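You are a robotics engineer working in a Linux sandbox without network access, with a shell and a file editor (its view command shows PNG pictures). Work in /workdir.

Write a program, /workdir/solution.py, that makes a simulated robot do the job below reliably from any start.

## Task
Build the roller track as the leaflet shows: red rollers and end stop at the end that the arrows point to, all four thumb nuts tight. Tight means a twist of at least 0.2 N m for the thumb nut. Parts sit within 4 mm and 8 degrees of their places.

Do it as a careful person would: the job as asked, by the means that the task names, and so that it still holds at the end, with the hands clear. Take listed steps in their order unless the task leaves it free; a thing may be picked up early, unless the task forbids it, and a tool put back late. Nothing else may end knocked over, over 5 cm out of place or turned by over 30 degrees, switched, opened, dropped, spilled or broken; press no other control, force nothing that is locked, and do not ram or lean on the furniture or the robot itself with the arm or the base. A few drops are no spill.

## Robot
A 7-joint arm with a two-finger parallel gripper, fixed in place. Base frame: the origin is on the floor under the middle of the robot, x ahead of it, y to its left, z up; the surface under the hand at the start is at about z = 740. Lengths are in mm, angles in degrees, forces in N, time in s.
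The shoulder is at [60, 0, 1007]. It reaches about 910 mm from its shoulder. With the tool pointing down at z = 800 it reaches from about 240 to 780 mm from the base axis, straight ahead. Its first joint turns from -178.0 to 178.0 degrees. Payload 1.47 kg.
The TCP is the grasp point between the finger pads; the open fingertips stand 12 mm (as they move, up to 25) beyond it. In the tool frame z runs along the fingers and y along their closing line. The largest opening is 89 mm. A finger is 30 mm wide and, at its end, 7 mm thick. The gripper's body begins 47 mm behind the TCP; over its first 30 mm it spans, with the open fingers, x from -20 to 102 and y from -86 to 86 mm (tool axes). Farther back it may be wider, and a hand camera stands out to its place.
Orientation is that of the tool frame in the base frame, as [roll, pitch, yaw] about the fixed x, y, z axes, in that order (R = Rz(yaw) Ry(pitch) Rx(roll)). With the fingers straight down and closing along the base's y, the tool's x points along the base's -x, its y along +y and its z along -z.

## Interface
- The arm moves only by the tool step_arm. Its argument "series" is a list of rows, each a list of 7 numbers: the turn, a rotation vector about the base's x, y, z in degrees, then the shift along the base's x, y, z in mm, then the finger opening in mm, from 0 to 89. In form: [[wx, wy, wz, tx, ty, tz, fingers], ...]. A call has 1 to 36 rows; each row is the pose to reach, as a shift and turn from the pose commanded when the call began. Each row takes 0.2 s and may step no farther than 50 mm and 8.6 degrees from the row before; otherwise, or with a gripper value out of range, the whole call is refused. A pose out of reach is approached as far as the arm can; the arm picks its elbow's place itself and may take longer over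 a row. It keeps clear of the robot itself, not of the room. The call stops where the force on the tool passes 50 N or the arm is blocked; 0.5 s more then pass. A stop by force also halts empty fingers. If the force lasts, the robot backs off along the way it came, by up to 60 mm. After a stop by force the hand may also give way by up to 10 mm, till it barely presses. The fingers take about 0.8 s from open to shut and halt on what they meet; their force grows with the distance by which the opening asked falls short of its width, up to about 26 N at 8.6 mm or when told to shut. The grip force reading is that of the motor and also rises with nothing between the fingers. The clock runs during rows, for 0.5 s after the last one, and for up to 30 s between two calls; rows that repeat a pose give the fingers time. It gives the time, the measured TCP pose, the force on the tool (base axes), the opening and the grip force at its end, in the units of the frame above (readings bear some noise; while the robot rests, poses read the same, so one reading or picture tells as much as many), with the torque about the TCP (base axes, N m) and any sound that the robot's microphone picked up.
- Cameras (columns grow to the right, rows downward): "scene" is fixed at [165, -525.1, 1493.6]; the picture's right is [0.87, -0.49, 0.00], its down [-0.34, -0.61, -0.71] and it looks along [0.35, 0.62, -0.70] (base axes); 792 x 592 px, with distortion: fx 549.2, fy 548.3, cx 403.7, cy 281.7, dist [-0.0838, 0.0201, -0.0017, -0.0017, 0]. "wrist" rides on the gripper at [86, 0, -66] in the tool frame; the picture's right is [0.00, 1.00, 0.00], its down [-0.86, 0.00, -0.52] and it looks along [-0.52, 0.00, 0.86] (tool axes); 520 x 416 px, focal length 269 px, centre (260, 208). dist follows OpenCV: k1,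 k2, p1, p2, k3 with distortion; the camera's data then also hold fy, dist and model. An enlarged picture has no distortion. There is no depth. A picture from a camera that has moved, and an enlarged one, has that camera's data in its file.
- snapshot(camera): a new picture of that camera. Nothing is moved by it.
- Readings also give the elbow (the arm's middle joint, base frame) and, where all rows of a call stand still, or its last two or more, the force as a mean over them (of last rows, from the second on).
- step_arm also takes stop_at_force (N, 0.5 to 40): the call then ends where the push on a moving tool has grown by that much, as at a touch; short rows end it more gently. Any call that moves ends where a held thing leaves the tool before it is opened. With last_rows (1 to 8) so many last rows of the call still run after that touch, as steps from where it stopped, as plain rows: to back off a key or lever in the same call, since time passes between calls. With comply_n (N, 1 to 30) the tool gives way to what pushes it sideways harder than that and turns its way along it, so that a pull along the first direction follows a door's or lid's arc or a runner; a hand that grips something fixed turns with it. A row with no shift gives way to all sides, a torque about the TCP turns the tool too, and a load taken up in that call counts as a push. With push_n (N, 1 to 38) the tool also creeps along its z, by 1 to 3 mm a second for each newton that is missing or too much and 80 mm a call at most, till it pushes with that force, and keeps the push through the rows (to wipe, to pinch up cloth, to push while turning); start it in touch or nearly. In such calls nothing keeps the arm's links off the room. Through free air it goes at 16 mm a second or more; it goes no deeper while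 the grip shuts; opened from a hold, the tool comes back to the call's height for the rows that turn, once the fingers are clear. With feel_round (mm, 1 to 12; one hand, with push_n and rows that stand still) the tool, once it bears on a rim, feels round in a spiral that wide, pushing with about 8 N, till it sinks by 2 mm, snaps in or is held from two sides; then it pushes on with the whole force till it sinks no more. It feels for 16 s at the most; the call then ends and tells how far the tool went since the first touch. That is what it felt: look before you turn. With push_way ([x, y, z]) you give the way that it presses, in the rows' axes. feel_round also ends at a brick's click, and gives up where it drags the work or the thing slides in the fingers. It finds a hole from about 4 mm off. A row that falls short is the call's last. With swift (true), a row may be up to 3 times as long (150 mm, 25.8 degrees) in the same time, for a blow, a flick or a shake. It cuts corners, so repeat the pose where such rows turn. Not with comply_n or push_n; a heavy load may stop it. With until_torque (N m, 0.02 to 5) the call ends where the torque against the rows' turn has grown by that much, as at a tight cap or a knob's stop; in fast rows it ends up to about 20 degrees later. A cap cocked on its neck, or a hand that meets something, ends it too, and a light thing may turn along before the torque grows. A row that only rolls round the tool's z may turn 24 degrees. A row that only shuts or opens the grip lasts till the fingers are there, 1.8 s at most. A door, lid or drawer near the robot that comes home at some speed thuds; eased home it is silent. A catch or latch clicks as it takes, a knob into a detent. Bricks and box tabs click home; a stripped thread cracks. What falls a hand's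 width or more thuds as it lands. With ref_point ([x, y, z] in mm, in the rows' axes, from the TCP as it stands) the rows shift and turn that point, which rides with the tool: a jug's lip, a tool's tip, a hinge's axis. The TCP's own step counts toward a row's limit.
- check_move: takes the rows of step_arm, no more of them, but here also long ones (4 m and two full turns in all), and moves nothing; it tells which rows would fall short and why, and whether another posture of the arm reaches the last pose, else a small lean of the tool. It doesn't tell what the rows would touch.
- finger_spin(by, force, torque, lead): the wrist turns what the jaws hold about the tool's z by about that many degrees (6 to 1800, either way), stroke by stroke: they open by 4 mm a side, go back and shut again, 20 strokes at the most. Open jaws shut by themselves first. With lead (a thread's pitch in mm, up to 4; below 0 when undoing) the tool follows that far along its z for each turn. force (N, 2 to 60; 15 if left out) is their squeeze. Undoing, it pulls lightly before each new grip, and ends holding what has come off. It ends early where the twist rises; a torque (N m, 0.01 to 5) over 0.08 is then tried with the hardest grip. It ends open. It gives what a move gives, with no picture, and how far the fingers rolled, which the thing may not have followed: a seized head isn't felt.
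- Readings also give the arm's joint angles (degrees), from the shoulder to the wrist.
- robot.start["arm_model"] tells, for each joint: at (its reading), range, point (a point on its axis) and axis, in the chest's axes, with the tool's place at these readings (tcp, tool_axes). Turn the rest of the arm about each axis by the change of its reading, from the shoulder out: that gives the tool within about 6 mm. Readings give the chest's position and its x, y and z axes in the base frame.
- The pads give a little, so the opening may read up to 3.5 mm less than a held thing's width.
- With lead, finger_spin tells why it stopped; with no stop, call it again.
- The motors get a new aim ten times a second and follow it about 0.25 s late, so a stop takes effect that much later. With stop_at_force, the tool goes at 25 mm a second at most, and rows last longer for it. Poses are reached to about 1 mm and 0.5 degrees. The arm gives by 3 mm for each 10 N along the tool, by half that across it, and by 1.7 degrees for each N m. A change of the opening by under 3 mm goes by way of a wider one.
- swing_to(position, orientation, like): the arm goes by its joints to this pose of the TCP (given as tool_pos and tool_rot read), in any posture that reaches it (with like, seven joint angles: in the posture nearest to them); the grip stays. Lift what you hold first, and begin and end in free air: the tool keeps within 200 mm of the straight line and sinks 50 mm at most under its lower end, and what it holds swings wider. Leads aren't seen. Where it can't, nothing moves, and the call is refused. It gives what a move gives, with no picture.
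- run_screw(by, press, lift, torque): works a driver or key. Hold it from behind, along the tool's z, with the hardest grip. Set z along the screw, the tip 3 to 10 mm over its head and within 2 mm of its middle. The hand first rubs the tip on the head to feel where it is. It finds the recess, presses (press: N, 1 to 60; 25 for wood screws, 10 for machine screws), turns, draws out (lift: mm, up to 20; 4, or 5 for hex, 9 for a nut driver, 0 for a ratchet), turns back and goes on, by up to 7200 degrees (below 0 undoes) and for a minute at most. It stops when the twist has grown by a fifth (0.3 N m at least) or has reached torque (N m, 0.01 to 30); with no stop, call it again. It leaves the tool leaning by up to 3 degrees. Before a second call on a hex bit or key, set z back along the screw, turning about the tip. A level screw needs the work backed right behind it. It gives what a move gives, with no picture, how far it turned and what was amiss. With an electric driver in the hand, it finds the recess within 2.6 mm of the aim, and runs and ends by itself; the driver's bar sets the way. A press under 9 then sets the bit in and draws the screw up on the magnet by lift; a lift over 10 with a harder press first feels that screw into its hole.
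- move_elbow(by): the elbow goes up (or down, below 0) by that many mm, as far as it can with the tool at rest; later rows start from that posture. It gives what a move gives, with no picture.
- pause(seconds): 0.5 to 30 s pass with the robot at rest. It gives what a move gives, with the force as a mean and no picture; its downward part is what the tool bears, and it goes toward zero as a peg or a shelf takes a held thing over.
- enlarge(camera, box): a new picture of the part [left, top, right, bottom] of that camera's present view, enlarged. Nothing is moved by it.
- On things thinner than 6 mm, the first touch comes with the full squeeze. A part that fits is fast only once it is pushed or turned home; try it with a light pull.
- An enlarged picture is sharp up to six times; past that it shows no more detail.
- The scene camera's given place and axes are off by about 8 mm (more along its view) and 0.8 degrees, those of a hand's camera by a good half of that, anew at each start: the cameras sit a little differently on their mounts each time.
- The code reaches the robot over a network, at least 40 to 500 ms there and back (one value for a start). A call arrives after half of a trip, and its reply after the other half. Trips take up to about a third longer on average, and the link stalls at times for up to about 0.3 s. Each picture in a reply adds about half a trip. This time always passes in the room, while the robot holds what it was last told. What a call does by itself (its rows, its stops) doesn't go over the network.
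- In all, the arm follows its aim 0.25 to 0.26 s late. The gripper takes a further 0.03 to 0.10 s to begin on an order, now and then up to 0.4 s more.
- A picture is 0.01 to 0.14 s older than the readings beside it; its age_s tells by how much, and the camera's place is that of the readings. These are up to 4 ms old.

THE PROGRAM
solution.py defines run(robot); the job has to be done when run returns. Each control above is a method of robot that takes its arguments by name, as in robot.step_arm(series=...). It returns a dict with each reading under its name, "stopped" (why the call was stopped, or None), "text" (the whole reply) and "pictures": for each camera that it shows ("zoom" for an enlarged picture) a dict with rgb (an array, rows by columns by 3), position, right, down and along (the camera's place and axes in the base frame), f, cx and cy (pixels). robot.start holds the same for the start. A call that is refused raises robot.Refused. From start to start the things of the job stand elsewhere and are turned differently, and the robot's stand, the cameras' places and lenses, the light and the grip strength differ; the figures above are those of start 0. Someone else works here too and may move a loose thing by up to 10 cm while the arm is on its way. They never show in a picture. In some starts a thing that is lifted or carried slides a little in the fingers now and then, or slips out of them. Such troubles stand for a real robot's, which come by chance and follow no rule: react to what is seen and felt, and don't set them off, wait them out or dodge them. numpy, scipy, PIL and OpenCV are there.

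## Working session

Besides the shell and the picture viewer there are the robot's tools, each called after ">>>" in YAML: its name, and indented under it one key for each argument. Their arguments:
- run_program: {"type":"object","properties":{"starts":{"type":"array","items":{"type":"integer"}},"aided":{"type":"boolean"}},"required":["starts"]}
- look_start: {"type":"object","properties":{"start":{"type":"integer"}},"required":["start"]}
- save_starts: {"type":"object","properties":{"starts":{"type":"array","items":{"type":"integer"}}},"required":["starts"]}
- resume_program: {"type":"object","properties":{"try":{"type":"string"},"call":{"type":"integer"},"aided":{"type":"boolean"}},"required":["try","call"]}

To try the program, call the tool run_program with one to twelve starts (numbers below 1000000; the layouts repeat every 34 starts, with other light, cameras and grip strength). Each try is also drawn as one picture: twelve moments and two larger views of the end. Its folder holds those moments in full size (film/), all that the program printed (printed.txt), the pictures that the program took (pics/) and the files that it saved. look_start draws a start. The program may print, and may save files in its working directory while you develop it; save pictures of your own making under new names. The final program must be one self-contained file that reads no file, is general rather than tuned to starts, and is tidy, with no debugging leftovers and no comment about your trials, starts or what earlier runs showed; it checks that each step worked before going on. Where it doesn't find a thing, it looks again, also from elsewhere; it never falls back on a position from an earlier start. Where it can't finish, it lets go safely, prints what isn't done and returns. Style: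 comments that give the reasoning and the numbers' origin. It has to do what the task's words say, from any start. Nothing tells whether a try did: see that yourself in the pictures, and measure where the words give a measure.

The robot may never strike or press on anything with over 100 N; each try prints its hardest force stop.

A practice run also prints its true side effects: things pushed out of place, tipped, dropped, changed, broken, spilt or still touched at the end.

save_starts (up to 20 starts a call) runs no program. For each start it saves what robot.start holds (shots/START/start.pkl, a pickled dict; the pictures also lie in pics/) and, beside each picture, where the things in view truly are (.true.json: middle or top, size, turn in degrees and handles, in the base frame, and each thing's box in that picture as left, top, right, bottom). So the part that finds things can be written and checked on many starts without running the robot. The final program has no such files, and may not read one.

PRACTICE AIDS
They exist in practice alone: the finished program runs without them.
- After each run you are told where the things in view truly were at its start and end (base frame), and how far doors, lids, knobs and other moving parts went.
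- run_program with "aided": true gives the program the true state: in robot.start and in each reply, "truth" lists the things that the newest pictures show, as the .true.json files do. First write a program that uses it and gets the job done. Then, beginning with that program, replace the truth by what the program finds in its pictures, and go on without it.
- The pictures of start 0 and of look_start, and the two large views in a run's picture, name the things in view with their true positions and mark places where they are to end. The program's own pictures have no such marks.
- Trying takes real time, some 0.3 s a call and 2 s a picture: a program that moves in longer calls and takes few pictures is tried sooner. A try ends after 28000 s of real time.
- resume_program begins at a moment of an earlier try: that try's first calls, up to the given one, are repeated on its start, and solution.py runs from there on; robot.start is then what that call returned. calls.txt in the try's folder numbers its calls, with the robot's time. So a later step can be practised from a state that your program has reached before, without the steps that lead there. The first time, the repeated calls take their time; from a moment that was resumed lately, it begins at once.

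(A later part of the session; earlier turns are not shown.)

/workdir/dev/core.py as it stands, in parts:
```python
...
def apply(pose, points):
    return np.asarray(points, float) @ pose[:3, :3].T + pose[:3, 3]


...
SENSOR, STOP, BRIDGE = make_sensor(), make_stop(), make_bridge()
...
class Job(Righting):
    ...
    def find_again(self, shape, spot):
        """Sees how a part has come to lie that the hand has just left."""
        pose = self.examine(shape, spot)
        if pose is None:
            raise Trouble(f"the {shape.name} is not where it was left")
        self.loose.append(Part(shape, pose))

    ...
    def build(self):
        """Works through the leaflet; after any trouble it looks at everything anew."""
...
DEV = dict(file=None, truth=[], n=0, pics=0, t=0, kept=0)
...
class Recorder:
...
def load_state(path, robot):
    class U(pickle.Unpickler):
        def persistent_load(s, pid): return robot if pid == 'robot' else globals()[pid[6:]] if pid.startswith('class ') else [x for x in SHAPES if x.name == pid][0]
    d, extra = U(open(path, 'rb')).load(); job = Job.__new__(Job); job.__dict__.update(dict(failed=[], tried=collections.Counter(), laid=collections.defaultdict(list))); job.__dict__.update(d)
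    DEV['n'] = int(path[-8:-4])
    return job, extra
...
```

```bash
cd /workdir && cat src/p7*.py
```

```text
# ---- The job

# For each part: the width between the pads, how high over its origin the fingertips go, and how far
# over its seat it first meets its stud, peg or notch.
WIDTH = {RAIL: 18, BAR: 18, PLAIN: 22, BRAKE: 22, NUT: 26, STOP: 24, BRIDGE: 28, SENSOR: 24}
TIP = {RAIL: 9, BAR: 4.5, PLAIN: -4.5, BRAKE: -4.5, NUT: 4, STOP: 3.5, BRIDGE: 36, SENSOR: 14}
ENTRY = {RAIL: 55, BAR: 25, PLAIN: 12, BRAKE: 12, NUT: 9, STOP: 11, BRIDGE: 11, SENSOR: 10}
STROKE = 140  # the wrist's roll to each side, well short of its stops
THREAD_PITCH = 1.25  # M8
PLAY = 0.6  # of a stud in its hole, to each side
STEPS = ((RAIL,), ROLLERS, (BAR,), (NUT,), (BRIDGE,), (SENSOR,), (STOP,))  # the leaflet's order


def grasps(shape):
    """Tool poses in the part's frame with their costs: upright and in the middle is best."""
    offsets = (0, -12, 12, -25, 25) if shape in (RAIL, BAR) else (0,) if shape in ROUND else (0, -10, 10)
    yaws = range(0, 360, 15) if shape in ROUND else (0, 180)
    rolls = (0, *range(-40, 0, 5), *range(5, 41, 5)) if shape in ROLLERS else (0,)
    pitches = (0,) if shape is NUT else (0, -4, 4, -8, 8, -14, 14, -20, 20)
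    for offset, yaw, roll, pitch in itertools.product(offsets, yaws, rolls, pitches):
        # A leaning hand stays higher, so that the lower corner of its fingertips clears the table.
        tip = TIP[shape] + 12 * abs(np.sin(np.radians(pitch))) * (shape not in ROLLERS) + abs(roll) / 30
        lean = flat(offset, 0, 0, yaw) @ frame(turn=(roll, 0, 0)) @ frame((0, 0, tip), (0, pitch, 0))
        yield abs(offset) / 4 + abs(roll) / 3 + abs(pitch), lean @ DOWN @ frame((0, 0, -fingertip(WIDTH[shape])))


def in_hand(shape, pose):
    """A part's pose in the tool's frame: midway between the pads, and without a round part's spin."""
    axes = pose[:3, :3].copy()
    if shape in ROLLERS:
        axes[:, 1] = np.cross((0, 0, -1), axes[:, 0])
        axes[:, 2] = np.cross(axes[:, 0], axes[:, 1])
    elif shape in ROUND:
        axes[:, 1] = np.cross(axes[:, 2], (1, 0, 0))
        axes[:, 0] = np.cross(axes[:, 1], axes[:, 2])
    pose = pose.copy()
    pose[1, 3] = 0
    pose[:3, :3] = axes / np.linalg.norm(axes, axis=0)
    return pose


class Job(Righting):
    """Picks and mounts the parts, checking each step."""

    def seatings(self, held, seat, but=None):
        """The seat, turned in each way that the part fits it and the hand can bring it; roomiest first."""
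        ways = []
        for yaw in range(0, 360, 15) if held.shape in ROUND else (0, 180):
            turned = seat @ flat(0, 0, 0, yaw)
            tool = self.base @ turned @ inv(held.pose)
            if all(self.arm.kinematics.posture(raised(tool, up), 34) is not None for up in (0, ENTRY[held.shape] + 6)):
                room = self.room(tool, WIDTH[held.shape] + 5, but=but, enough=3)
                # A nut starts with the wrist wound back, so that one stroke takes it onto the thread.
                wanted = -STROKE if held.shape is NUT else self.arm.twist(self.arm.aim)
                if room > 0.5:
                    ways.append((abs(self.arm.twist(tool) - wanted) / 200 - room, turned))
        return [turned for _, turned in sorted(ways, key=lambda way: way[0])]

    def plan_grasp(self, part, seat):
        """The cheapest grasp that is in reach and clear of the neighbours, here and at the seat."""
        arm, shape, best = self.arm, part.shape, None
        # Of like grasps, the one that needs the least roll of the wrist wins.
        options = [(cost + abs(arm.twist(part.pose @ grasp) - arm.twist(arm.aim)) / 200, grasp)
                   for cost, grasp in grasps(shape)]
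        for cost, grasp in sorted(options, key=lambda option: option[0]):
            if best and cost >= best[0]:
                break
            tool = part.pose @ grasp
            if self.spurned(tool) or any(arm.kinematics.posture(raised(tool, up), 36) is None for up in (0, 30)):
                continue
            # The gap left between the fingers and the part counts as room, too.
            room, spare = max((min(spare / 2, self.room(tool, WIDTH[shape] + spare, but=part, enough=6) + 0.5), spare)
                              for spare in (12, 8, 5))
            cost += 4 * (4 - min(room, 4))
            held = Part(shape, in_hand(shape, inv(grasp)))
            if room > 1 and (not best or cost < best[0]) and self.seatings(held, seat, part):
                best = cost, grasp, WIDTH[shape] + spare
        log("grasp", *((best[0], best[2], best[1][:3, 3], turn_of(best[1] @ DOWN)) if best else ("none",)))  #dbg
        return best and best[1:]

    def check(self, part, slack):
        """Measures a loose part anew from where the hand is."""
        views, others = self.look(), self.things(part)
        if judge(views, part.shape, part.pose, others)[2] < 0.25:
            return  # it lies hidden behind something, so only the fingers can tell
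        # From near by a rail fits nearly as well a notch's width along, so a shift has to be clearly better.
        stayed, shifted = (self.settle(views, part.shape, part.pose, others, spans) for spans in (0, slack))
        gain = edge_score(views, part.shape, shifted, others) - edge_score(views, part.shape, stayed, others)
        pose = shifted if gain > 0.04 or gap(stayed, shifted)[0] < 4 else stayed
        edges, colour, seen = judge(views, part.shape, pose, others)
        log("  gain", gain, gap(stayed, shifted))  #dbg
        log("check", part.shape.name, edges, colour, seen, "moved", (inv(part.pose) @ pose)[:3, 3], turn_of(inv(part.pose) @ pose), "err", error(part.shape, pose))  #dbg
        keep(views, [(part.shape, pose)])  #dbg
        # The part was here a moment ago, so good edges may make up for poor colour, and the reverse.
        if not (convincing(part.shape, edges, colour) or edges + 0.3 * colour > 0.68) or gap(pose, part.pose)[0] > 7:
            self.loose.remove(part)
            raise Trouble(f"the {part.shape.name} is not where it was")
        part.pose = pose

    def grip(self, part, grasp, opening, width, back):
        """Comes in along the tool, with a last look from so many mm short, and shuts the fingers."""
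        arm = self.arm
        arm.opening = opening
        self.failed.append(part.pose @ grasp)
        if not arm.move(part.pose @ grasp @ frame((0, 0, -back)), 20, stop_at_force=6):
            raise Trouble(f"stopped over the {part.shape.name}")
        self.check(part, 0.3)
        self.loose.remove(part)
        # Picture and arm are each good to about 1 mm, so a narrow opening may land on the part's edge.
        for aside in (0, 1.2, -1.2):
            if arm.move(part.pose @ grasp @ frame((0, aside, 0)), 5, stop_at_force=6):
                break
            log("met", aside, (inv(part.pose @ grasp) @ arm.pose)[:3, 3])  #dbg
            arm.move(arm.aim @ frame((0, 0, -8)))
        else:
            raise Trouble("the fingers met something")
        arm.fingers(0)
        self.held, self.width, self.origin = Part(part.shape, inv(arm.pose) @ part.pose), width, arm.aim
        if not self.holding():
            self.held = None
            raise Trouble(f"missed the {part.shape.name}")
        self.failed.pop()

    def holding(self):
        """Whether the part is between the pads; they give, so the opening reads up to 3.5 mm under its width."""
        return -4.5 < self.arm.width - self.width < 2

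    def lift(self, by=16):
        """Takes the part gently clear of its neighbours, or of the rack."""
        if not self.arm.move(raised(self.arm.aim, by), 8):
            raise Trouble("stopped on the way up")

    def carry_inward(self):
        """Carries the part low toward the track, just over the 16 mm of a nut, as far as the way is clear."""
        self.lift(25)
        arm, ends = self.arm, []
        x, y = self.base[:2, 3] - arm.aim[:2, 3]
        for bearing in np.degrees(np.arctan2(y, x)) + np.array([0, -30, 30]):
            step, pose = frame(10 * flat(0, 0, 0, bearing)[:3, 0]), arm.aim
            while gap(pose, arm.aim)[0] < 125 and self.room(step @ pose, self.width, self.held, enough=7) >= 7:
                pose = step @ pose
            ends.append(pose)
        goal = min(ends, key=lambda pose: gap(pose, self.base)[0])
        log("inward", goal[:3, 3] - arm.aim[:3, 3])  #dbg
        if gap(goal, arm.aim)[0] > 15 and not arm.move(goal, 20):
            raise Trouble("stopped on the way")

    def pick(self, part, seat):
        """Takes hold of an upright part so that it can be seated; tells whether there is such a grasp."""
        shape, plan = part.shape, self.plan_grasp(part, seat)
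        if plan:
            self.travel(part.pose @ plan[0])
            self.check(part, 1.0)
            plan = self.plan_grasp(part, seat)
        if plan:
            self.grip(part, *plan, WIDTH[shape], shape.high[2] - TIP[shape] + 6)
            self.held.pose = in_hand(shape, self.held.pose)
        return bool(plan)

    def lay_out(self, part, least):
        """Sets an awkward part down in the open, nearer to upright; tells whether there is a way to."""
        shape, homeless = part.shape, collections.Counter()
        for spin, pinch, opening in self.plan_pinch(part, least):
            # Many pinches differ by a hair; two of a kind show whether there is a spot for that kind.
            kind = shape, pinch.width, abs(pinch.roll)
            if homeless[kind] < 2:
                goal = self.open_spot(part, pinch)
                if goal is not None:
                    break
                homeless[kind] += 1
            if homeless.total() > 20:
                return False
        else:
            return False
        self.tried[kind] += 1
        part.pose = part.pose @ spin
        self.travel(part.pose @ pinch.grasp @ frame((0, 0, -30)))
        self.grip(part, pinch.grasp, opening, pinch.width, 30)
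        self.lift()
        self.travel(goal)
        self.set_down(goal)
        self.find_again(shape, (goal @ inv(pinch.grasp))[:3, 3])
        return True

    def drag(self, part):
        """Draws a hemmed-in part clear with the shut fingertips; tells whether they can get on its top."""
        arm, plan = self.arm, self.plan_drag(part)
        if not plan:
            return False
        tool, shift = plan
        self.travel(tool)
        self.loose.remove(part)
        arm.opening = 0
        # Rubber on the part holds better than the part on the table, so a push of 8 N takes it along.
        if arm.move(raised(tool, 6), 15, stop_at_force=5) and not arm.move(raised(tool, -5), 1, stop_at_force=3):
            arm.rows([np.r_[0, 0, 0, shift] * share for share in np.linspace(-0.5, 1, 16).clip(0)], push_n=8)
        log("drag", shift, arm.reading["force"])  #dbg
        self.stand_clear()
        self.find_again(part.shape, part.pose[:3, 3] + shift)
        return True

    def find_again(self, shape, spot):
        """Sees how a part has come to lie that the hand has just left."""
        pose = self.examine(shape, spot)
        if pose is None:
            raise Trouble(f"the {shape.name} is not where it was left")
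        self.loose.append(Part(shape, pose))

    def set_down(self, tool):
        """Lowers the held part till it bears, lets go, and draws back."""
        arm = self.arm
        if arm.move(raised(tool, 8), 15, stop_at_force=4):
            arm.move(raised(tool, -6), 1, stop_at_force=3)
        log("set down", arm.pose[2, 3] - tool[2, 3], arm.width)  #dbg
        self.held = None
        # Where one finger is under the part, the hand rises by as much as opening lowers that finger.
        # It then draws back level, so that the upper pad rolls the part on over its edge.
        arm.opening = arm.width + 3.5
        arm.rows([(0, 0, 0, 0, 0, 1.5 * abs(arm.aim[2, 1]))])
        arm.move(drawn_back(arm.aim), 2)
        arm.move(arm.aim @ frame((0, 0, -30)), 6)
        self.stand_clear()

    def stand_clear(self):
        """Goes straight up, and opens wide so that the camera sees past the fingers."""
        arm = self.arm
        arm.move(raised(arm.aim, max(0, TABLE + 110 - self.lowest(arm.aim))), 15)
        arm.fingers(89)

    def measure(self, slack):
        """Measures the held part and the track in one picture, so that the camera's errors cancel."""
        views, held = self.look(), self.held
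        tool, shape = views[0].tool, held.shape
        pose = tool @ held.pose
        if not self.holding():
            raise Trouble(f"the {shape.name} has slipped out")
        # One picture can't tell a small part's shift along the line of sight. It can only have slid
        # downward, while a long one may also have swung about the pads.
        long = shape not in ROUND
        freedom = (1.5, 0.5, 1, 0.3 * (shape not in ROLLERS), 2, 0.7) if long else (0.4, 0.5, 0.3, 0, 0, 0)
        starts = [pose] + [search(views, shape, pose, (x * long, 0, z, 0, pitch * long, 0), step=1)
                           for x, z, pitch in ((4, 3, 2), (12, 10, 8))[:1 + slack]]
        fits = [refine(views, shape, start, freedom, reaches=(1.5, 1, 0.7, 0.5)) for start in starts]
        scores = [edge_score(views, shape, fit) - 0.05 * (i > 0) for i, fit in enumerate(fits)]
        pose = fits[int(np.argmax(scores))]
        base = self.fit_track(views, [(shape, pose)])
        track = edge_score(views, self.track(), base, [(shape, pose)])
        log("measure", judge(views, shape, pose), "slid", (inv(tool @ held.pose) @ pose)[:3, 3], turn_of(inv(tool @ held.pose) @ pose), "base", track, (inv(self.base) @ base)[:3, 3], turn_of(inv(self.base) @ base)[2], "err", error(shape, pose))  #dbg
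        keep(views, [(shape, pose)] + [(s, base @ p) for s, p in self.track()])  #dbg
        if track < 0.4:
            raise Trouble("the track is not where it was")
        held.pose = inv(tool) @ pose
        return base

    def offer(self, seat, aside):
        """Brings the held part just over its seat; returns the tool's pose for it seated."""
        arm, held = self.arm, self.held
        seat = next(iter(self.seatings(held, seat)), None)
        if seat is None:
            raise Trouble(f"the {held.shape.name} can't be seated as it is held")
        self.travel(self.base @ seat @ inv(held.pose))
        # The part may slide on any move, so it is measured anew till the last correction is a small one.
        for slack in (1, 0, 0, 0):
            base = self.measure(slack)
            self.base = flat(*base[:2, 3], self.base[2, 3], yaw_of(base))
            seated = base @ seat @ frame((aside, 0, 0)) @ inv(held.pose)
            hover = raised(seated, ENTRY[held.shape] + 4)
            distance, angle = gap(arm.aim, hover)
            if not arm.move(hover, 10, stop_at_force=5):
                raise Trouble("met something over the seat")
            if distance < 1.5 and angle < 0.6:
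                break
        return seat, seated

    def lower(self, seated, entry):
        """Lowers the part till it bears; tells how far over its seat it stopped."""
< truncated lines 277-322 >
...     arm.move(flat(*stud, max(level, bottom), yaw_of(arm.aim)) @ DOWN)
            arm.regrip(first - arm.twist(arm.aim), arm.aim[2, 3] - max(level, bottom), 34)
            if abs(arm.width - WIDTH[NUT]) > 3:
                raise Trouble("the nut is gone")

        turned = 0
        # The 9 mm of thread take 2600 degrees. A free nut needs far less twist than 0.15 N m.
        while turned < 3300:
            regrip(turned > 0)
            free = arm.roll(last - first, until_torque=0.15)
            turned += arm.twist(arm.aim) - first
            level -= THREAD_PITCH * (arm.twist(arm.aim) - first) / 360
            if not free:
                break
        log("run down", turned, first, last, level - bottom)  #dbg
        # The task asks for 0.2 N m. A slow stroke goes on till the pads slip on the nut, and a fresh grip
        # then has to feel more than that twist, by a margin for the reading's noise.
        for wanted in (0.27, 0.27, 0.24, 0.24, 0.22, 0.22):
            regrip(False)
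            arm.roll(min(90, last - first - 40), 5)
            log("held twist", arm.reading["moment"])  #dbg
            arm.regrip(0, 0, 34)
            felt = not arm.roll(45, 1.5, until_torque=float(np.clip(wanted - arm.reading["moment"][2], 0.1, 0.5)))
            log("twist", wanted, felt, arm.reading["moment"], arm.reading["grasp_force"])  #dbg
            if felt:
                return
        raise Trouble("the nut is not tight")

    def insert(self, seat):
        """Seats the held part, or starts it on its thread; returns the seat as the part is turned in it."""
        arm, shape = self.arm, self.held.shape
        # Two pegs leave a window of about 1 mm along the part, so later goes aim a little to each side.
        for go, aside in enumerate((0, 0, 0.8, -0.8, 0, 0)):
            turned, seated = self.offer(seat, aside)
            short = self.lower(seated, ENTRY[shape])
            # The sensor's plug is a close fit, so it feels its way in at once. A part with two holes
            # does so only once a second measurement has not helped.
            feels = shape is SENSOR or go > 0 and shape in (RAIL, BAR, BRIDGE, STOP)
            if feels and short > 2.5 and self.holding():
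                arm.feel_in()
                short = arm.pose[2, 3] - seated[2, 3]
                log("felt", short, (inv(seated) @ arm.pose)[:3, 3])  #dbg
            # A part that rests on a stud's or peg's top stops 9 mm short or more.
            home = self.holding() and (self.start_thread() if shape is NUT else short < 2.5)
            if not self.holding():
                raise Trouble(f"the {shape.name} has slipped out")
            if home:
                return turned
            if shape is not NUT:
                arm.move(raised(arm.aim, ENTRY[shape] + 5 - short), 8)
        raise Trouble(f"the {shape.name} does not go in")

    def studs_in_reach(self, shift, stretch):
        """Whether the upright hand, as it turns a nut, gets over each stud with the base so shifted."""
        studs = apply(self.base, grid((-STUD_X, STUD_X), (-STUD_Y, STUD_Y), [BAR_TOP + 45])) + shift
        return all(self.arm.kinematics.posture(frame(stud) @ DOWN, stretch) is not None for stud in studs)

    def haul(self):
        """Draws the base nearer by the held rail, till each stud is under the upright hand."""
        arm = self.arm
        toward = arm.kinematics.shoulder[:2] - self.base[:2, 3]
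        bearing = np.degrees(np.arctan2(toward[1], toward[0]))
        options = []
        # Nothing may end more than 50 mm from its place.
        for by, off in itertools.product(range(4, 41, 4), (0, -20, 20, -40, 40)):
            way = flat(0, 0, 0, bearing + off)[:3, 0]
            room = min(clearance(BASE, frame(by * way) @ self.base, part.shape, part.pose, 8) for part in self.loose)
            options.append((by - 3 * room + 100 * (not self.studs_in_reach(by * way, 42)) + abs(off) / 20, by, way))
        _, by, way = min(options, key=lambda option: option[0])
        aim, start, gone = arm.aim, arm.pose[:3, 3], 0
        # The base slides at about 20 N, under which the arm gives by 12 mm; so the way gone is measured.
        # The play in the holes and the hand's tilt take up 2 mm of it.
        for _ in range(14):
            if gone > by - 1 or not arm.move(frame(min(by - gone, 6) * way) @ arm.aim, 2, stop_at_force=30):
                break
            gone = max(0, (arm.pose[:3, 3] - start) @ way - 2)
        arm.move(frame(gone * way) @ aim, 3)
        log("haul", by, way, gone, arm.pose[:3, 3] - start, arm.reading["force"])  #dbg
        self.base = frame(gone * way) @ self.base

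    def put(self, seat, threaded):
        """Mounts the held part, lets go, and sees that it sits."""
        arm, shape = self.arm, self.held.shape
        if not threaded:
            # Falling from a height by the table's edge, a round part could roll off. The low way is
            # only safe while all the other parts are accounted for.
            if shape in ROUND and sum(map(self.missing, COUNTS)) == 1:
                self.carry_inward()
            else:
                self.lift()
            seat = self.insert(seat)
        # The bars' play on the studs would spread their pegs by up to 2.5 mm, more than the bridge and
        # the stop take. Pressed against the studs the same way, the two bars lie parallel.
        side = -np.sign(self.base[:2, 1] @ self.base[:2, 3])
        if shape is BAR:
            arm.move(frame(3.5 * side * self.base[:3, 1]) @ arm.aim, 3, stop_at_force=15)
            log("shove", arm.reading["force"])  #dbg
        hauled = shape is RAIL and not self.studs_in_reach(0, 37)
        if hauled:
            self.haul()
        self.held = None
        if shape is NUT and not DEV.get("quick"):  #dbg
            self.tighten(seat)  #dbg
        elif shape is NUT:  #dbg
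            seat = raised(seat, 6)  #dbg
        #fin if shape is NUT:
        #fin     self.tighten(seat)
        arm.fingers(WIDTH[shape] + (8 if shape in ROUND else 5))
        arm.move(raised(arm.aim, 45), 15)
        views, mine = self.look(), [(shape, self.base @ seat)]
        base = search(views, self.track(), self.base, (4, 4, 0, 0, 0, 1.5), mine) if hauled else self.base
        base = refine(views, self.track(), base, (2, 2, 0.5, 0, 0, 0.8), mine, reaches=(3, 2, 1.5, 1, 0.7))
        log("base crept", (inv(self.base) @ base)[:3, 3], yaw_of(inv(self.base) @ base), edge_score(views, self.track(), base, mine), error(BASE, base))  #dbg
        self.base = flat(*base[:2, 3], self.base[2, 3], yaw_of(base))
        part = self.sits(views, shape, seat)
        keep(views, [(shape, base @ seat)] + self.placed(base))  #dbg
        if not part:
            raise Trouble(f"the {shape.name} does not sit right")
        if shape is BAR:
            # The press against the studs tells its place better than a picture does.
            log("bar", part.pose[:3, 3], yaw_of(part.pose), side)  #dbg
            part.pose = frame((0, side * PLAY, 0)) @ seat
        self.mounted.append(part)

    def seats(self, shape):
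        """The free seats for a kind of part, in the base's frame, in the order to fill them."""
        # The far side goes first, while nothing hides it; but the base is hauled by the near rail.
        sides = sorted((-STUD_Y, STUD_Y), key=lambda y: np.linalg.norm(apply(self.base, (0, y, 0))[:2]),
                       reverse=self.studs_in_reach(0, 37))
        if shape in (RAIL, BAR):
            seats = [flat(0, y, PLATE_TOP if shape is RAIL else RAIL_TOP) for y in sides]
        elif shape in ROLLERS:
            notches = range(6) if shape is PLAIN else (7, 6)  # counted the way that the arrows point
            seats = [flat((i - 3.5) * NOTCH_PITCH, 0, AXLE_HEIGHT, 90) for i in notches]
        elif shape is NUT:
            seats = [flat(x, y, BAR_TOP) for y in sides for x in (-STUD_X, STUD_X)]
        elif shape is SENSOR:
            seats = [flat(*apply(part.pose, (0, 0, 40))) for part in self.mounted if part.shape is BRIDGE]
        else:
            # The stop goes on the pegs at the end that the arrows point to, the bridge on the others.
            way = 1 if shape is STOP else -1
            bars = [part.pose for part in self.mounted if part.shape is BAR]
            a, b = (apply(bar, (way * np.sign(bar[0, 0]) * PEG_X, 0, 0))[:2] for bar in bars)
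            seats = [flat(*(a + b) / 2, BAR_TOP, np.degrees(np.arctan2(*(a - b)[::-1])))]
        return [seat for seat in seats if all(gap(seat, part.seat)[0] > 8 for part in self.mounted)]

    def due(self):
        """The kinds of part that the leaflet's first unfinished step still needs."""
        for step in STEPS:
            shapes = [shape for shape in step if sum(part.shape is shape for part in self.mounted) < COUNTS[shape]]
            if shapes:
                return shapes
        return []

    def on_track(self, part):
        """Whether a part's middle lies over the base."""
        return np.abs(apply(inv(self.base), part.pose[:3, 3])[:2] / BASE.high[:2]).max() < 1.1

    def awkward(self, part):
        """Whether a part has fallen: it leans, or lies on the track or on something else."""
        height = part.pose[2, 3] - self.base[2, 3] - RACK_HEIGHT * (part.shape in ROLLERS)
        return tilt_of(part.pose) > 3 or height > 6 or self.on_track(part)

    def mount(self, shapes):
        """Mounts one part of these kinds, or brings one nearer to it."""
        def rank(part):
            """What has fallen may lie on the rest, so it goes first, from the top down; then the nearest."""
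            middle = apply(part.pose, (part.shape.low + part.shape.high) / 2)
            return -middle[2] if self.awkward(part) else np.linalg.norm(middle[:2])

        parts = sorted((part for part in self.loose if part.shape in shapes), key=rank)
        if not parts:
            raise Trouble(f"no {shapes[0].name} is to be found")
        for part in parts:
            shape, place = part.shape, inv(self.base) @ part.pose
            log("=====", len(self.mounted), part.shape.name, DEV["n"], "tilt", tilt_of(part.pose), place[:3, 3]); save_state(self)  #dbg
            seats = self.seats(shape)
            under = [seat for seat in seats if np.linalg.norm((place - seat)[:2, 3]) < 3 and tilt_of(place) < 5]
            if under and shape not in (NUT, BAR) and abs(place[2, 3] - under[0][2, 3]) < 2 and (
                    shape is SENSOR or abs(place[:3, 0] @ under[0][:3, 0]) > 0.998):
                # It has fallen into its seat.
                self.loose.remove(part)
                self.mounted.append(Part(shape, place, under[0]))
                return
            if tilt_of(part.pose) < (3 if shape in ROUND else 25) and self.pick(part, (under + seats)[0]):
                return self.put((under + seats)[0], shape is NUT and bool(under) and self.start_thread())
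            if self.awkward(part) and (self.lay_out(part, 3) or self.lay_out(part, 1.5)):
                return
        if any(self.lay_out(part, least) for least in (3, 1.5) for part in parts):
            return
        # As a last resort, the part is dragged clear, or the fingers may brush a neighbour; they stop
        # at a few newtons. The two take turns.
        resorts = [self.drag, lambda part: self.lay_out(part, -1.5)]
        self.tried["resorts"] += 1
        if not any(resort(part) for resort in resorts[::1 if self.tried["resorts"] % 3 else -1] for part in parts):
            raise Trouble(f"the {shapes[0].name} can't be taken as it lies")

    def let_go(self):
        """Puts a held part back where it came from, or failing that straight down, and stands clear."""
        arm = self.arm
        goal = None
        if self.held and self.holding():
            try:
                self.travel(self.origin)
                goal = self.origin
            except Trouble:
                goal = raised(arm.aim, TABLE - self.lowest(arm.aim))
        if goal is not None and self.holding():
            self.set_down(goal)
        else:
            # Opening wide could sweep neighbours aside, so the hand backs out first.
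            self.held = None
            if not arm.opening:
                arm.fingers(min(89, arm.width + 4))
            if self.lowest(arm.aim) < TABLE + 70:
                arm.move(arm.aim @ frame((0, 0, -25)), 8)
            self.stand_clear()

    def recover(self):
        """Frees the hand and finds out anew where everything is."""
        near = self.origin[:3, 3] if self.held and self.holding() else self.arm.pose[:3, 3]
        self.let_go()
        self.survey(near, self.due())
        self.inspect()

    def build(self):
        """Works through the leaflet; after any trouble it looks at everything anew."""
        goes, vain_searches, troubled = collections.Counter(), 0, False
        while True:
            goes[len(self.mounted)] += 1
            try:
                if troubled:
                    self.recover()
                    if self.due() and not any(part.shape in self.due() for part in self.loose):
                        vain_searches += 1
                troubled = False
                strays = [part for part in self.loose if self.on_track(part)]
                if self.due():
                    self.mount(self.due())
                # Taking a fallen part off the track may have unseated others.
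                if not self.due() or any(part not in self.loose for part in strays):
                    self.inspect()
                    if not self.due():
                        return
            # A ValueError comes from a fit that had nothing to go on; new pictures mend that, too.
            except (Trouble, ValueError, self.robot.Refused) as trouble:
                log("TROUBLE", trouble, DEV["n"], __import__("traceback").format_exc() * isinstance(trouble, ValueError)); save_state(self)  #dbg
                goes[len(self.mounted)] += 1
                troubled, reason = True, str(trouble)
            # A fallen part may take several goes to come upright; a go that ends in trouble counts twice.
            if goes[len(self.mounted)] > 20 or vain_searches > 3:
                raise Trouble(reason if troubled else "a part does not come upright")


def run(robot):
    """Builds the track; if it can't, it lets go and prints what is left to do."""
    job = Job(robot)
    try:
        job.first_look()
        job.build()
        print("The roller track is built.")
    except Exception as trouble:
        log("END", __import__("traceback").format_exc())  #dbg
        # Whatever went wrong, nothing is to stay in the fingers.
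            job.let_go()
        left = collections.Counter(COUNTS) - collections.Counter(part.shape for part in job.mounted)
        names = ", ".join(f"{count} x {shape.name}" for shape, count in left.items())
        print(f"Not finished: {trouble}. Not mounted: {names or 'none, but unchecked'}.")
```

```bash
cd /workdir && cat dev/mk.py; cat dev/build.py; tail -30 runs/036_start139/solution.py; sed -n 574,584p runs/037_start252/calls.txt | cut -c1-150
```

```text
# mk.py [cap] : self-contained, logging solution.py
import sys,subprocess
subprocess.check_call(['python3','/workdir/dev/build.py'])
s=open('/workdir/dev/core.py').read()
s+="""
_run = run
DEV['cap'] = %d
def run(robot):
    import traceback
    try:
        _run(Recorder(robot))
    except Exception as e:
        log(traceback.format_exc()); print('crashed', traceback.format_exc()[-600:])
""" % (int(sys.argv[1]) if len(sys.argv)>1 else 900)
open('/workdir/solution.py','w').write(s)
import glob,sys,re
src='\n\n'.join(open(f).read().rstrip()+'\n' for f in sorted(glob.glob('/workdir/src/p*.py')))
open('/workdir/dev/core.py','w').write(src+'\n\n'+open('/workdir/dev/hooks.py').read())
final=''.join(l.replace('#fin ','') for l in src.splitlines(True) if not l.rstrip().endswith('#dbg'))
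compile(final,'final','exec'); assert not re.search(r'\b(DEV|log\((?![a-z(])|keep\(|save_state)',final.replace('np.log(','')), 'debug left'
open('/workdir/dev/final.py','w').write(final)
import numpy as np
def run(robot):
    r=robot.start; print('from',r['tool_pos'],r['tool_rot'],r['t'])
    r=robot.step_arm(series=[[0,0,0,0,0,0,0]]*4,push_n=8,feel_round=2,push_way=[0,0,-1])
    print(r['t'],r['tool_pos'],r['tool_rot'],r['force'],r['moment'],r['stopped'],r['text'][-300:])
574 1093.1 s enlarge
575 1096.4 s swing_to
576 1097.0 s snapshot
577 1097.4 s enlarge
578 1100.5 s swing_to
579 1101.1 s snapshot
580 1101.5 s enlarge
581 1107.5 s swing_to
582 1109.6 s step_arm
583 1109.8 s snapshot
584 1112.2 s step_arm
```

```bash
cd /workdir && grep -n -A14 "^def load_state\|^def save_state" dev/hooks.py; grep -n -A40 "^class Recorder" dev/hooks.py | cut -c1-160
```

```text
59:def save_state(job, extra=None):
60-    if DEV.get('nosave'): return
61-    try:
62-        with open(('state_%04d.pkl' if extra is None else 'state_x%04d.pkl') % DEV['n'], 'wb') as f: _P(f).dump((job.__dict__, extra))
63-    except Exception as e: log('no state saved', e)
64:def load_state(path, robot):
65-    class U(pickle.Unpickler):
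66-        def persistent_load(s, pid): return robot if pid == 'robot' else globals()[pid[6:]] if pid.startswith('class ') else [x for x in SHAPES if x.name == pid][0]
67-    d, extra = U(open(path, 'rb')).load(); job = Job.__new__(Job); job.__dict__.update(dict(failed=[], tried=collections.Counter(), laid=collections.defaultdict(list))); job.__dict__.update(d)
68-    DEV['n'] = int(path[-8:-4])
69-    return job, extra
70-def calls(folder):
71-    out = []
72-    with open(folder + '/calls.pkl', 'rb') as f:
73-        while True:
74-            try: out.append(pickle.load(f))
75-            except Exception: return out
36:class Recorder:
37-    def __init__(s, robot):
38-        s.r = robot; s.start = robot.start; s.Refused = robot.Refused
39-        DEV['file'] = open('dev.log', 'w'); DEV['truth'] = robot.start.get('truth', []); os.makedirs('fit', exist_ok=True)
40-        s.f = open('calls.pkl', 'wb'); pickle.dump(('start', {}, robot.start), s.f)
41-    def __getattr__(s, name):
42-        def call(**k):
43-            if DEV['n'] > DEV.get('cap', 1e9): raise RuntimeError('call cap')
44-            r = getattr(s.r, name)(**k); DEV['n'] += 1
45-            pickle.dump((name, k, r), s.f); s.f.flush()
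46-            if r.get('truth'): DEV['truth'] = r['truth']
47-            if 'tool_pos' in r:
48-                extra = [l[:28] if l.startswith('stopped in row') and 'as much as was asked' in l else l for l in r['text'].split('\n') if l.split(':')[0] no
49-                last = np.round(k['series'][-1], 1).tolist() if 'series' in k else ''
50-                log('   #%d' % DEV['n'], name[:5], last, 't', r['t'], r['tool_pos'], r['tool_rot'], 'F', r['force'], 'g', r['grip_width'], r['grasp_force'], 
51-            return r
52-        return call
53-SHAPES = [BASE, RAIL, BAR, NUT, PLAIN, BRAKE, SENSOR, STOP, BRIDGE, LEAFLET, SPOOLS, ARROWS, RACK, STUDS]
54-class _P(pickle.Pickler):
55-    def persistent_id(s, o):
56-        if isinstance(o, Shape): return o.name
57-        if isinstance(o, Recorder): return 'robot'
58-        if isinstance(o, type) and globals().get(o.__name__) is o and o.__module__ == __name__: return 'class ' + o.__name__
59-def save_state(job, extra=None):
60-    if DEV.get('nosave'): return
61-    try:
62-        with open(('state_%04d.pkl' if extra is None else 'state_x%04d.pkl') % DEV['n'], 'wb') as f: _P(f).dump((job.__dict__, extra))
63-    except Exception as e: log('no state saved', e)
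64-def load_state(path, robot):
65-    class U(pickle.Unpickler):
66-        def persistent_load(s, pid): return robot if pid == 'robot' else globals()[pid[6:]] if pid.startswith('class ') else [x for x in SHAPES if x.name == 
67-    d, extra = U(open(path, 'rb')).load(); job = Job.__new__(Job); job.__dict__.update(dict(failed=[], tried=collections.Counter(), laid=collections.defaultd
68-    DEV['n'] = int(path[-8:-4])
69-    return job, extra
70-def calls(folder):
71-    out = []
72-    with open(folder + '/calls.pkl', 'rb') as f:
73-        while True:
74-            try: out.append(pickle.load(f))
75-            except Exception: return out
```

```bash
cd /workdir && cp dev/core.py solution.py && cat >> solution.py <<'E'

def run(robot):
    robot = Recorder(robot)
    job, _ = load_state('/workdir/runs/037_start252/state_0580.pkl', robot)
    DEV['cap'] = 760
    part = job.loose.pop()
    job.find_again(STOP, apply(part.pose, (0, 0, 10)))
    job.build()
    print('built', DEV['n'])
E
```

```text
(no output)
```

>>> resume_program:
  try: "037_start252"
  call: 580

```text
start 252: the program ran to its end; ended at 1220 s after 66 calls; force stops 0; side effects: none; picture: runs/038_start252/film.png
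truly, at the start (base frame, mm): track base middle [589.0, -87.0, 772.0], turned -89.0 degrees; notched rail middle [546.0, 121.0, 755.0], turned 3.0 degrees; guide bar middle [553.0, 207.0, 753.0], turned 2.0 degrees; notched rail middle [541.0, 166.0, 755.0], turned -1.0 degrees; guide bar middle [597.0, 289.0, 753.0], turned -178.0 degrees; plain roller middle [478.0, -431.0, 759.0], turned 2.0 degrees; plain roller middle [520.0, -430.0, 759.0], turned 2.0 degrees; plain roller middle [603.0, -428.0, 759.0], turned 2.0 degrees; plain roller middle [645.0, -427.0, 759.0], turned 2.0 degrees; plain roller middle [729.0, -425.0, 759.0], turned 2.0 degrees; plain roller middle [771.0, -423.0, 759.0], turned 2.0 degrees; brake roller middle [561.0, -429.0, 759.0], turned 2.0 degrees; brake roller middle [687.0, -426.0, 759.0], turned 2.0 degrees; end stop middle [431.0, -270.0, 750.0], turned 26.0 degrees; sensor bridge middle [429.0, -110.0, 765.0], turned -101.0 degrees; tray sensor middle [365.0, -241.0, 755.0], turned 168.0 degrees
truly, at the end (base frame, mm): track base middle [589.0, -87.0, 772.0], turned -89.0 degrees; notched rail middle [637.0, -86.0, 765.0], turned -89.0 degrees; guide bar middle [635.0, -87.0, 793.0], turned -89.0 degrees; notched rail middle [542.0, -88.0, 765.0], turned -89.0 degrees; guide bar middle [541.0, -88.0, 793.0], turned 91.0 degrees; plain roller middle [587.0, 32.0, 771.0], turned 91.0 degrees; plain roller middle [588.0, -1.0, 771.0], turned 91.0 degrees; plain roller middle [589.0, -35.0, 771.0], turned 91.0 degrees; plain roller middle [589.0, -70.0, 771.0], turned 91.0 degrees; plain roller middle [590.0, -104.0, 771.0], turned 91.0 degrees; plain roller middle [590.0, -138.0, 771.0], turned 91.0 degrees; brake roller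 middle [591.0, -206.0, 771.0], turned 91.0 degrees; brake roller middle [591.0, -172.0, 771.0], turned 91.0 degrees; end stop middle [591.0, -235.0, 806.0], turned 91.0 degrees; sensor bridge middle [587.0, 61.0, 821.0], turned -89.0 degrees; tray sensor middle [587.0, 61.0, 850.0], turned -161.0 degrees
built 646
```

```bash
cd /workdir && python3 dev/build.py && cp dev/final.py solution.py && wc -l solution.py && sed -n 1,40p solution.py && grep -n -i "dbg\|DEV\b\|open(\|print(\|trial\|start [0-9]\|truth\|todo\|pickle" solution.py; awk 'length>120' solution.py | wc -l; python3 -m pyflakes solution.py 2>&1 | head; python3 - <<'E'
import ast,builtins,symtable
src=open('/workdir/solution.py').read()
ns={}; exec(compile(src,'s','exec'),ns)
def walk(t):
    for s in t.get_symbols():
        if s.is_global() and s.is_referenced() and s.get_name() not in ns and not hasattr(builtins,s.get_name()): print('undefined',t.get_name(),s.get_name())
        if t.get_type()=='function' and s.is_local() and s.is_assigned() and not s.is_referenced() and s.get_name()!='_' and not any(s.get_name() in [x.get_name() for x in c.get_symbols()] for c in t.get_children()): print('unused',t.get_name(),s.get_name())
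    for c in t.get_children(): walk(c)
walk(symtable.symtable(src,'s','exec'))
E
```

```text
2270 solution.py
"""Builds the roller track of the leaflet.

The order is the leaflet's: two notched rails onto the base's studs; eight rollers into the notches,
the two red ones at the end that the arrows point to; two guide bars; four thumb nuts; then the bridge
with its sensor, and the end stop at the arrows' end.

All seeing is done with the hand camera. Colour finds a part roughly, and a model of its edges then
places it to about 0.5 mm. A held part is measured in one picture with the track, lowered till it
bears, let go and looked at again. After any trouble the hand lets go and looks the table over anew;
a part that has fallen is taken as it lies and stood upright first.

Lengths are in mm, angles in degrees, forces in N and torques in N m. A pose is a 4 x 4 matrix, in the
robot's frame unless said otherwise; "base" always means the track's base plate.
"""
import collections
import contextlib
import functools
import itertools
import time

import cv2
import numpy as np
from scipy import ndimage
from scipy.optimize import least_squares
from scipy.spatial import ConvexHull
from scipy.spatial.transform import Rotation


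# ---- Poses and the arm's geometry


def frame(at=(0, 0, 0), turn=(0, 0, 0)):
    """A 4 x 4 pose from a place and a rotation vector in degrees."""
    pose = np.eye(4)
    pose[:3, :3] = Rotation.from_rotvec(np.array(turn, float), degrees=True).as_matrix()
    pose[:3, 3] = at
    return pose


def flat(x, y, z, yaw=0.0):
2263:        print("The roller track is built.")
2270:        print(f"Not finished: {trouble}. Not mounted: {names or 'none, but unchecked'}.")
0
python3.13: No module named pyflakes
unused finish rim
unused box_edges lines
unused box_edges i
unused coloured tones
unused edge_offsets along
unused edge_offsets across
unused traces_of i
unused traces_of member
unused traces_of offset
unused traces_of rest
unused judge core
unused first_guesses centred
unused first_guesses spans
unused first_guesses level
unused first_guesses slope
unused holes_shown side
unused learn_table_colour points
unused misfit points
unused regrip whole
unused inspect kinds
unused sits colour
unused plan_pinch cost
unused check seen
unused measure freedom
unused start_thread level
```

```bash
cd /workdir && python3 - <<'E'
import ast,re
src=open('/workdir/solution.py').read(); T=ast.parse(src)
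for f in ast.walk(T):
    if isinstance(f,ast.FunctionDef):
        st={n.id for n in ast.walk(f) if isinstance(n,ast.Name) and isinstance(n.ctx,ast.Store)}|{a.arg for a in f.args.args}
        ld={n.id for n in ast.walk(f) if isinstance(n,ast.Name) and isinstance(n.ctx,ast.Load)}
        if st-ld-{'_','self'}: print(f.name,st-ld-{'_','self'})
        if len(re.findall(r'\b'+f.name+r'\b',src))<2: print('never called',f.name)
for n in T.body:
    if isinstance(n,ast.Assign):
        for x in ast.walk(n.targets[0]):
            if isinstance(x,ast.Name) and len(re.findall(r'\b'+x.id+r'\b',src))<2: print('const',x.id)
E
grep -n "time\." solution.py; cat src/p4*.py | sed -n 1,103p; grep -n -A48 "def lower" src/p7*.py
```

```text
never called run
sits {'colour'}
plan_pinch {'cost'}
check {'seen'}
start_thread {'level'}
1081:        time.sleep(0.4)
# ---- Moving


class Trouble(Exception):
    """A step went wrong in a way that a fresh look and another go may mend."""


class Arm:
    """The robot's controls, in terms of tool poses."""

    def __init__(self, robot):
        self.robot, self.reading = robot, robot.start
        self.kinematics = Kinematics(robot.start)
        self.opening = 89
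        # Rows count from the commanded pose. The arm lands up to 1 mm beside it, anew with each
        # move, so goals are measured from the aim: making up for the last miss would add a second.
        self.aim = self.pose

    @property
    def pose(self):
        """The tool's measured pose."""
        pose = frame(self.reading["tool_pos"])
        pose[:3, :3] = Rotation.from_euler("xyz", self.reading["tool_rot"], degrees=True).as_matrix()
        return pose

    @property
    def width(self):
        """The measured opening."""
        return self.reading["grip_width"]

    def rows(self, rows, openings=None, **options):
        """Runs rows of (turn, shift); tells whether they ran to their end."""
        openings = openings or [self.opening] * len(rows)
        self.reading = self.robot.step_arm(series=np.c_[rows, openings].astype(float).tolist(), **options)
        self.opening = openings[-1]
        goal = frame(turn=rows[-1][:3]) @ self.aim
        goal[:3, 3] = self.aim[:3, 3] + rows[-1][3:]
        return self.arrived(goal)

    def arrived(self, goal):
        """Whether the last call ran to its end; if not, the next one counts from where the tool stands."""
        done = not self.reading["stopped"] and "out of reach" not in self.reading["text"]
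        self.aim = goal if done else self.pose
        return done

    def move(self, goal, step=40.0, **options):
        """A straight move, in rows of at most this many mm; a call takes 36 rows of under 8.6 degrees."""
        turn, shift = turn_of(goal @ inv(self.aim)), goal[:3, 3] - self.aim[:3, 3]
        count = int(np.clip(np.ceil(max(np.linalg.norm(shift) / step, np.linalg.norm(turn) / 8)), 1, 36))
        return self.rows([np.r_[turn, shift] * (i + 1) / count for i in range(count)], **options)

    def roll(self, by, step=23.5, **options):
        """Turns the tool about its own axis, clockwise as seen from above; such rows may turn 24 degrees."""
        count = int(np.ceil(abs(by) / step))
        return self.rows([np.r_[self.aim[:3, 2] * by * (i + 1) / count, 0, 0, 0] for i in range(count)], **options)

    def feel_in(self):
        """Feels round for a hole, as far as picture and arm may err together, and pushes down into it."""
        self.rows([np.zeros(6)] * 4, push_n=12, feel_round=2, push_way=[0, 0, -1])
        self.aim = self.pose

    def regrip(self, by, sink, opening):
        """Opens, rolls the tool back and shuts again, all in one call."""
        count = int(np.ceil(abs(by) / 23.5))
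        shares = [0, *np.arange(1, count + 1) / max(count, 1), 1]
        whole = np.r_[self.aim[:3, 2] * by, 0, 0, -sink]
        return self.rows([whole * share for share in shares], [opening] * (count + 1) + [0])

    def twist(self, pose):
        """How far the wrist is rolled, clockwise, from the middle of its range."""
        x, y = pose[:2, 3] - self.kinematics.shoulder[:2]
        return (np.degrees(np.arctan2(y, x)) - yaw_of(pose) + 180) % 360 - 180

    def swing(self, start, joints, goal):
        """Goes from one posture to another with the joints turning evenly."""
        angles = Rotation.from_matrix(goal[:3, :3]).as_euler("xyz", degrees=True)
        try:
            self.reading = self.robot.swing_to(position=goal[:3, 3].tolist(), orientation=angles.tolist(),
                                               like=joints.tolist())
        except self.robot.Refused:
            # The robot plans no swing to some leaning poses; the same way can be gone in straight bits.
            return all(self.move(pose) for pose in self.kinematics.way(start, joints, 15)[1:-1] + [goal])
        # The arm follows its aim 0.25 s late, and a picture may be 0.14 s old.
        time.sleep(0.4)
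        return self.arrived(goal)

    def fingers(self, opening):
        if opening != self.opening:
            self.opening = opening
            self.rows([np.zeros(6)])

    def within_reach(self, pose, most=200):
        """The pose, drawn toward the shoulder as far as the arm needs, and its joint angles."""
        for pull in range(0, most + 1, 10):
            joints = self.kinematics.posture(self.drawn_in(pose, pull))
            if joints is not None:
                return self.drawn_in(pose, pull), joints
        return None, None

    def drawn_in(self, pose, by):
        """The pose, shifted level toward the shoulder."""
        way = self.kinematics.shoulder[:2] - pose[:2, 3]
        return flat(*way * by / np.linalg.norm(way), 0) @ pose
275:    def lower(self, seated, entry):
276-        """Lowers the part till it bears; tells how far over its seat it stopped."""
277-        # Rows are short where the part meets its stud and where it comes home, to stop gently there.
278-        depths = np.r_[2:11:2, np.arange(15, entry, 5), np.arange(max(12, entry), entry + 9, 2)]
279-        self.arm.rows([(0, 0, 0, 0, 0, -depth) for depth in depths], stop_at_force=5)
280-        short = self.arm.pose[2, 3] - seated[2, 3]
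281-        log("lower", short, self.arm.reading["force"], self.arm.reading["moment"], (inv(seated) @ self.arm.pose)[:3, 3])  #dbg
282-        return short
283-
284-    def sweep(self):
285-        """The range of the wrist's roll, about its present one, in which the hand clears everything."""
286-        arm, ends = self.arm, []
287-        now = arm.twist(arm.aim)
288-        for way in (-1, 1):
289-            end = now
290-            while way * end < STROKE - 5:
291-                if self.room(arm.aim @ flat(0, 0, 0, end + 10 * way - now), 34, enough=5) < 5:
292-                    break
293-                end += 10 * way
294-            ends.append(end)
295-        return ends
296-
297-    def start_thread(self):
298-        """Turns the nut onto its stud under a light push, and tries it with a light pull."""
299-        arm = self.arm
300-        axis = flat(*(arm.aim @ self.held.pose)[:3, 3])
301-        by = np.clip(self.sweep()[1] - arm.twist(arm.aim), 0, 170)
302-        # The arm gives by 0.3 mm for each newton, so this adds under 3 N.
303-        arm.move(raised(arm.aim, -0.8))
304-        arm.move(axis @ flat(0, 0, -THREAD_PITCH * by / 360, -by) @ inv(axis) @ arm.aim, until_torque=0.2)
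305-        level = arm.pose[2, 3]
306-        caught = not arm.move(raised(arm.aim, 8), 0.7, stop_at_force=4)
307-        log("thread", by, caught, arm.pose[2, 3] - level)  #dbg
308-        return caught
309-
310-    def tighten(self, seat):
311-        """Runs the nut down its stud, stroke by stroke, and tightens it."""
312-        arm = self.arm
313-        stud = (self.base @ seat)[:2, 3]
314-        first, last = self.sweep()
315-        level = arm.aim[2, 3]
316-        bottom = self.base[2, 3] + BAR_TOP + TIP[NUT] + fingertip(WIDTH[NUT])
317-
318-        def regrip(centred):
319-            """Grips anew with the wrist wound back, 4 mm clear of the nut, and follows it down the stud."""
320-            if not centred:
321-                arm.fingers(34)
322-                arm.move(flat(*stud, max(level, bottom), yaw_of(arm.aim)) @ DOWN)
323-            arm.regrip(first - arm.twist(arm.aim), arm.aim[2, 3] - max(level, bottom), 34)
```

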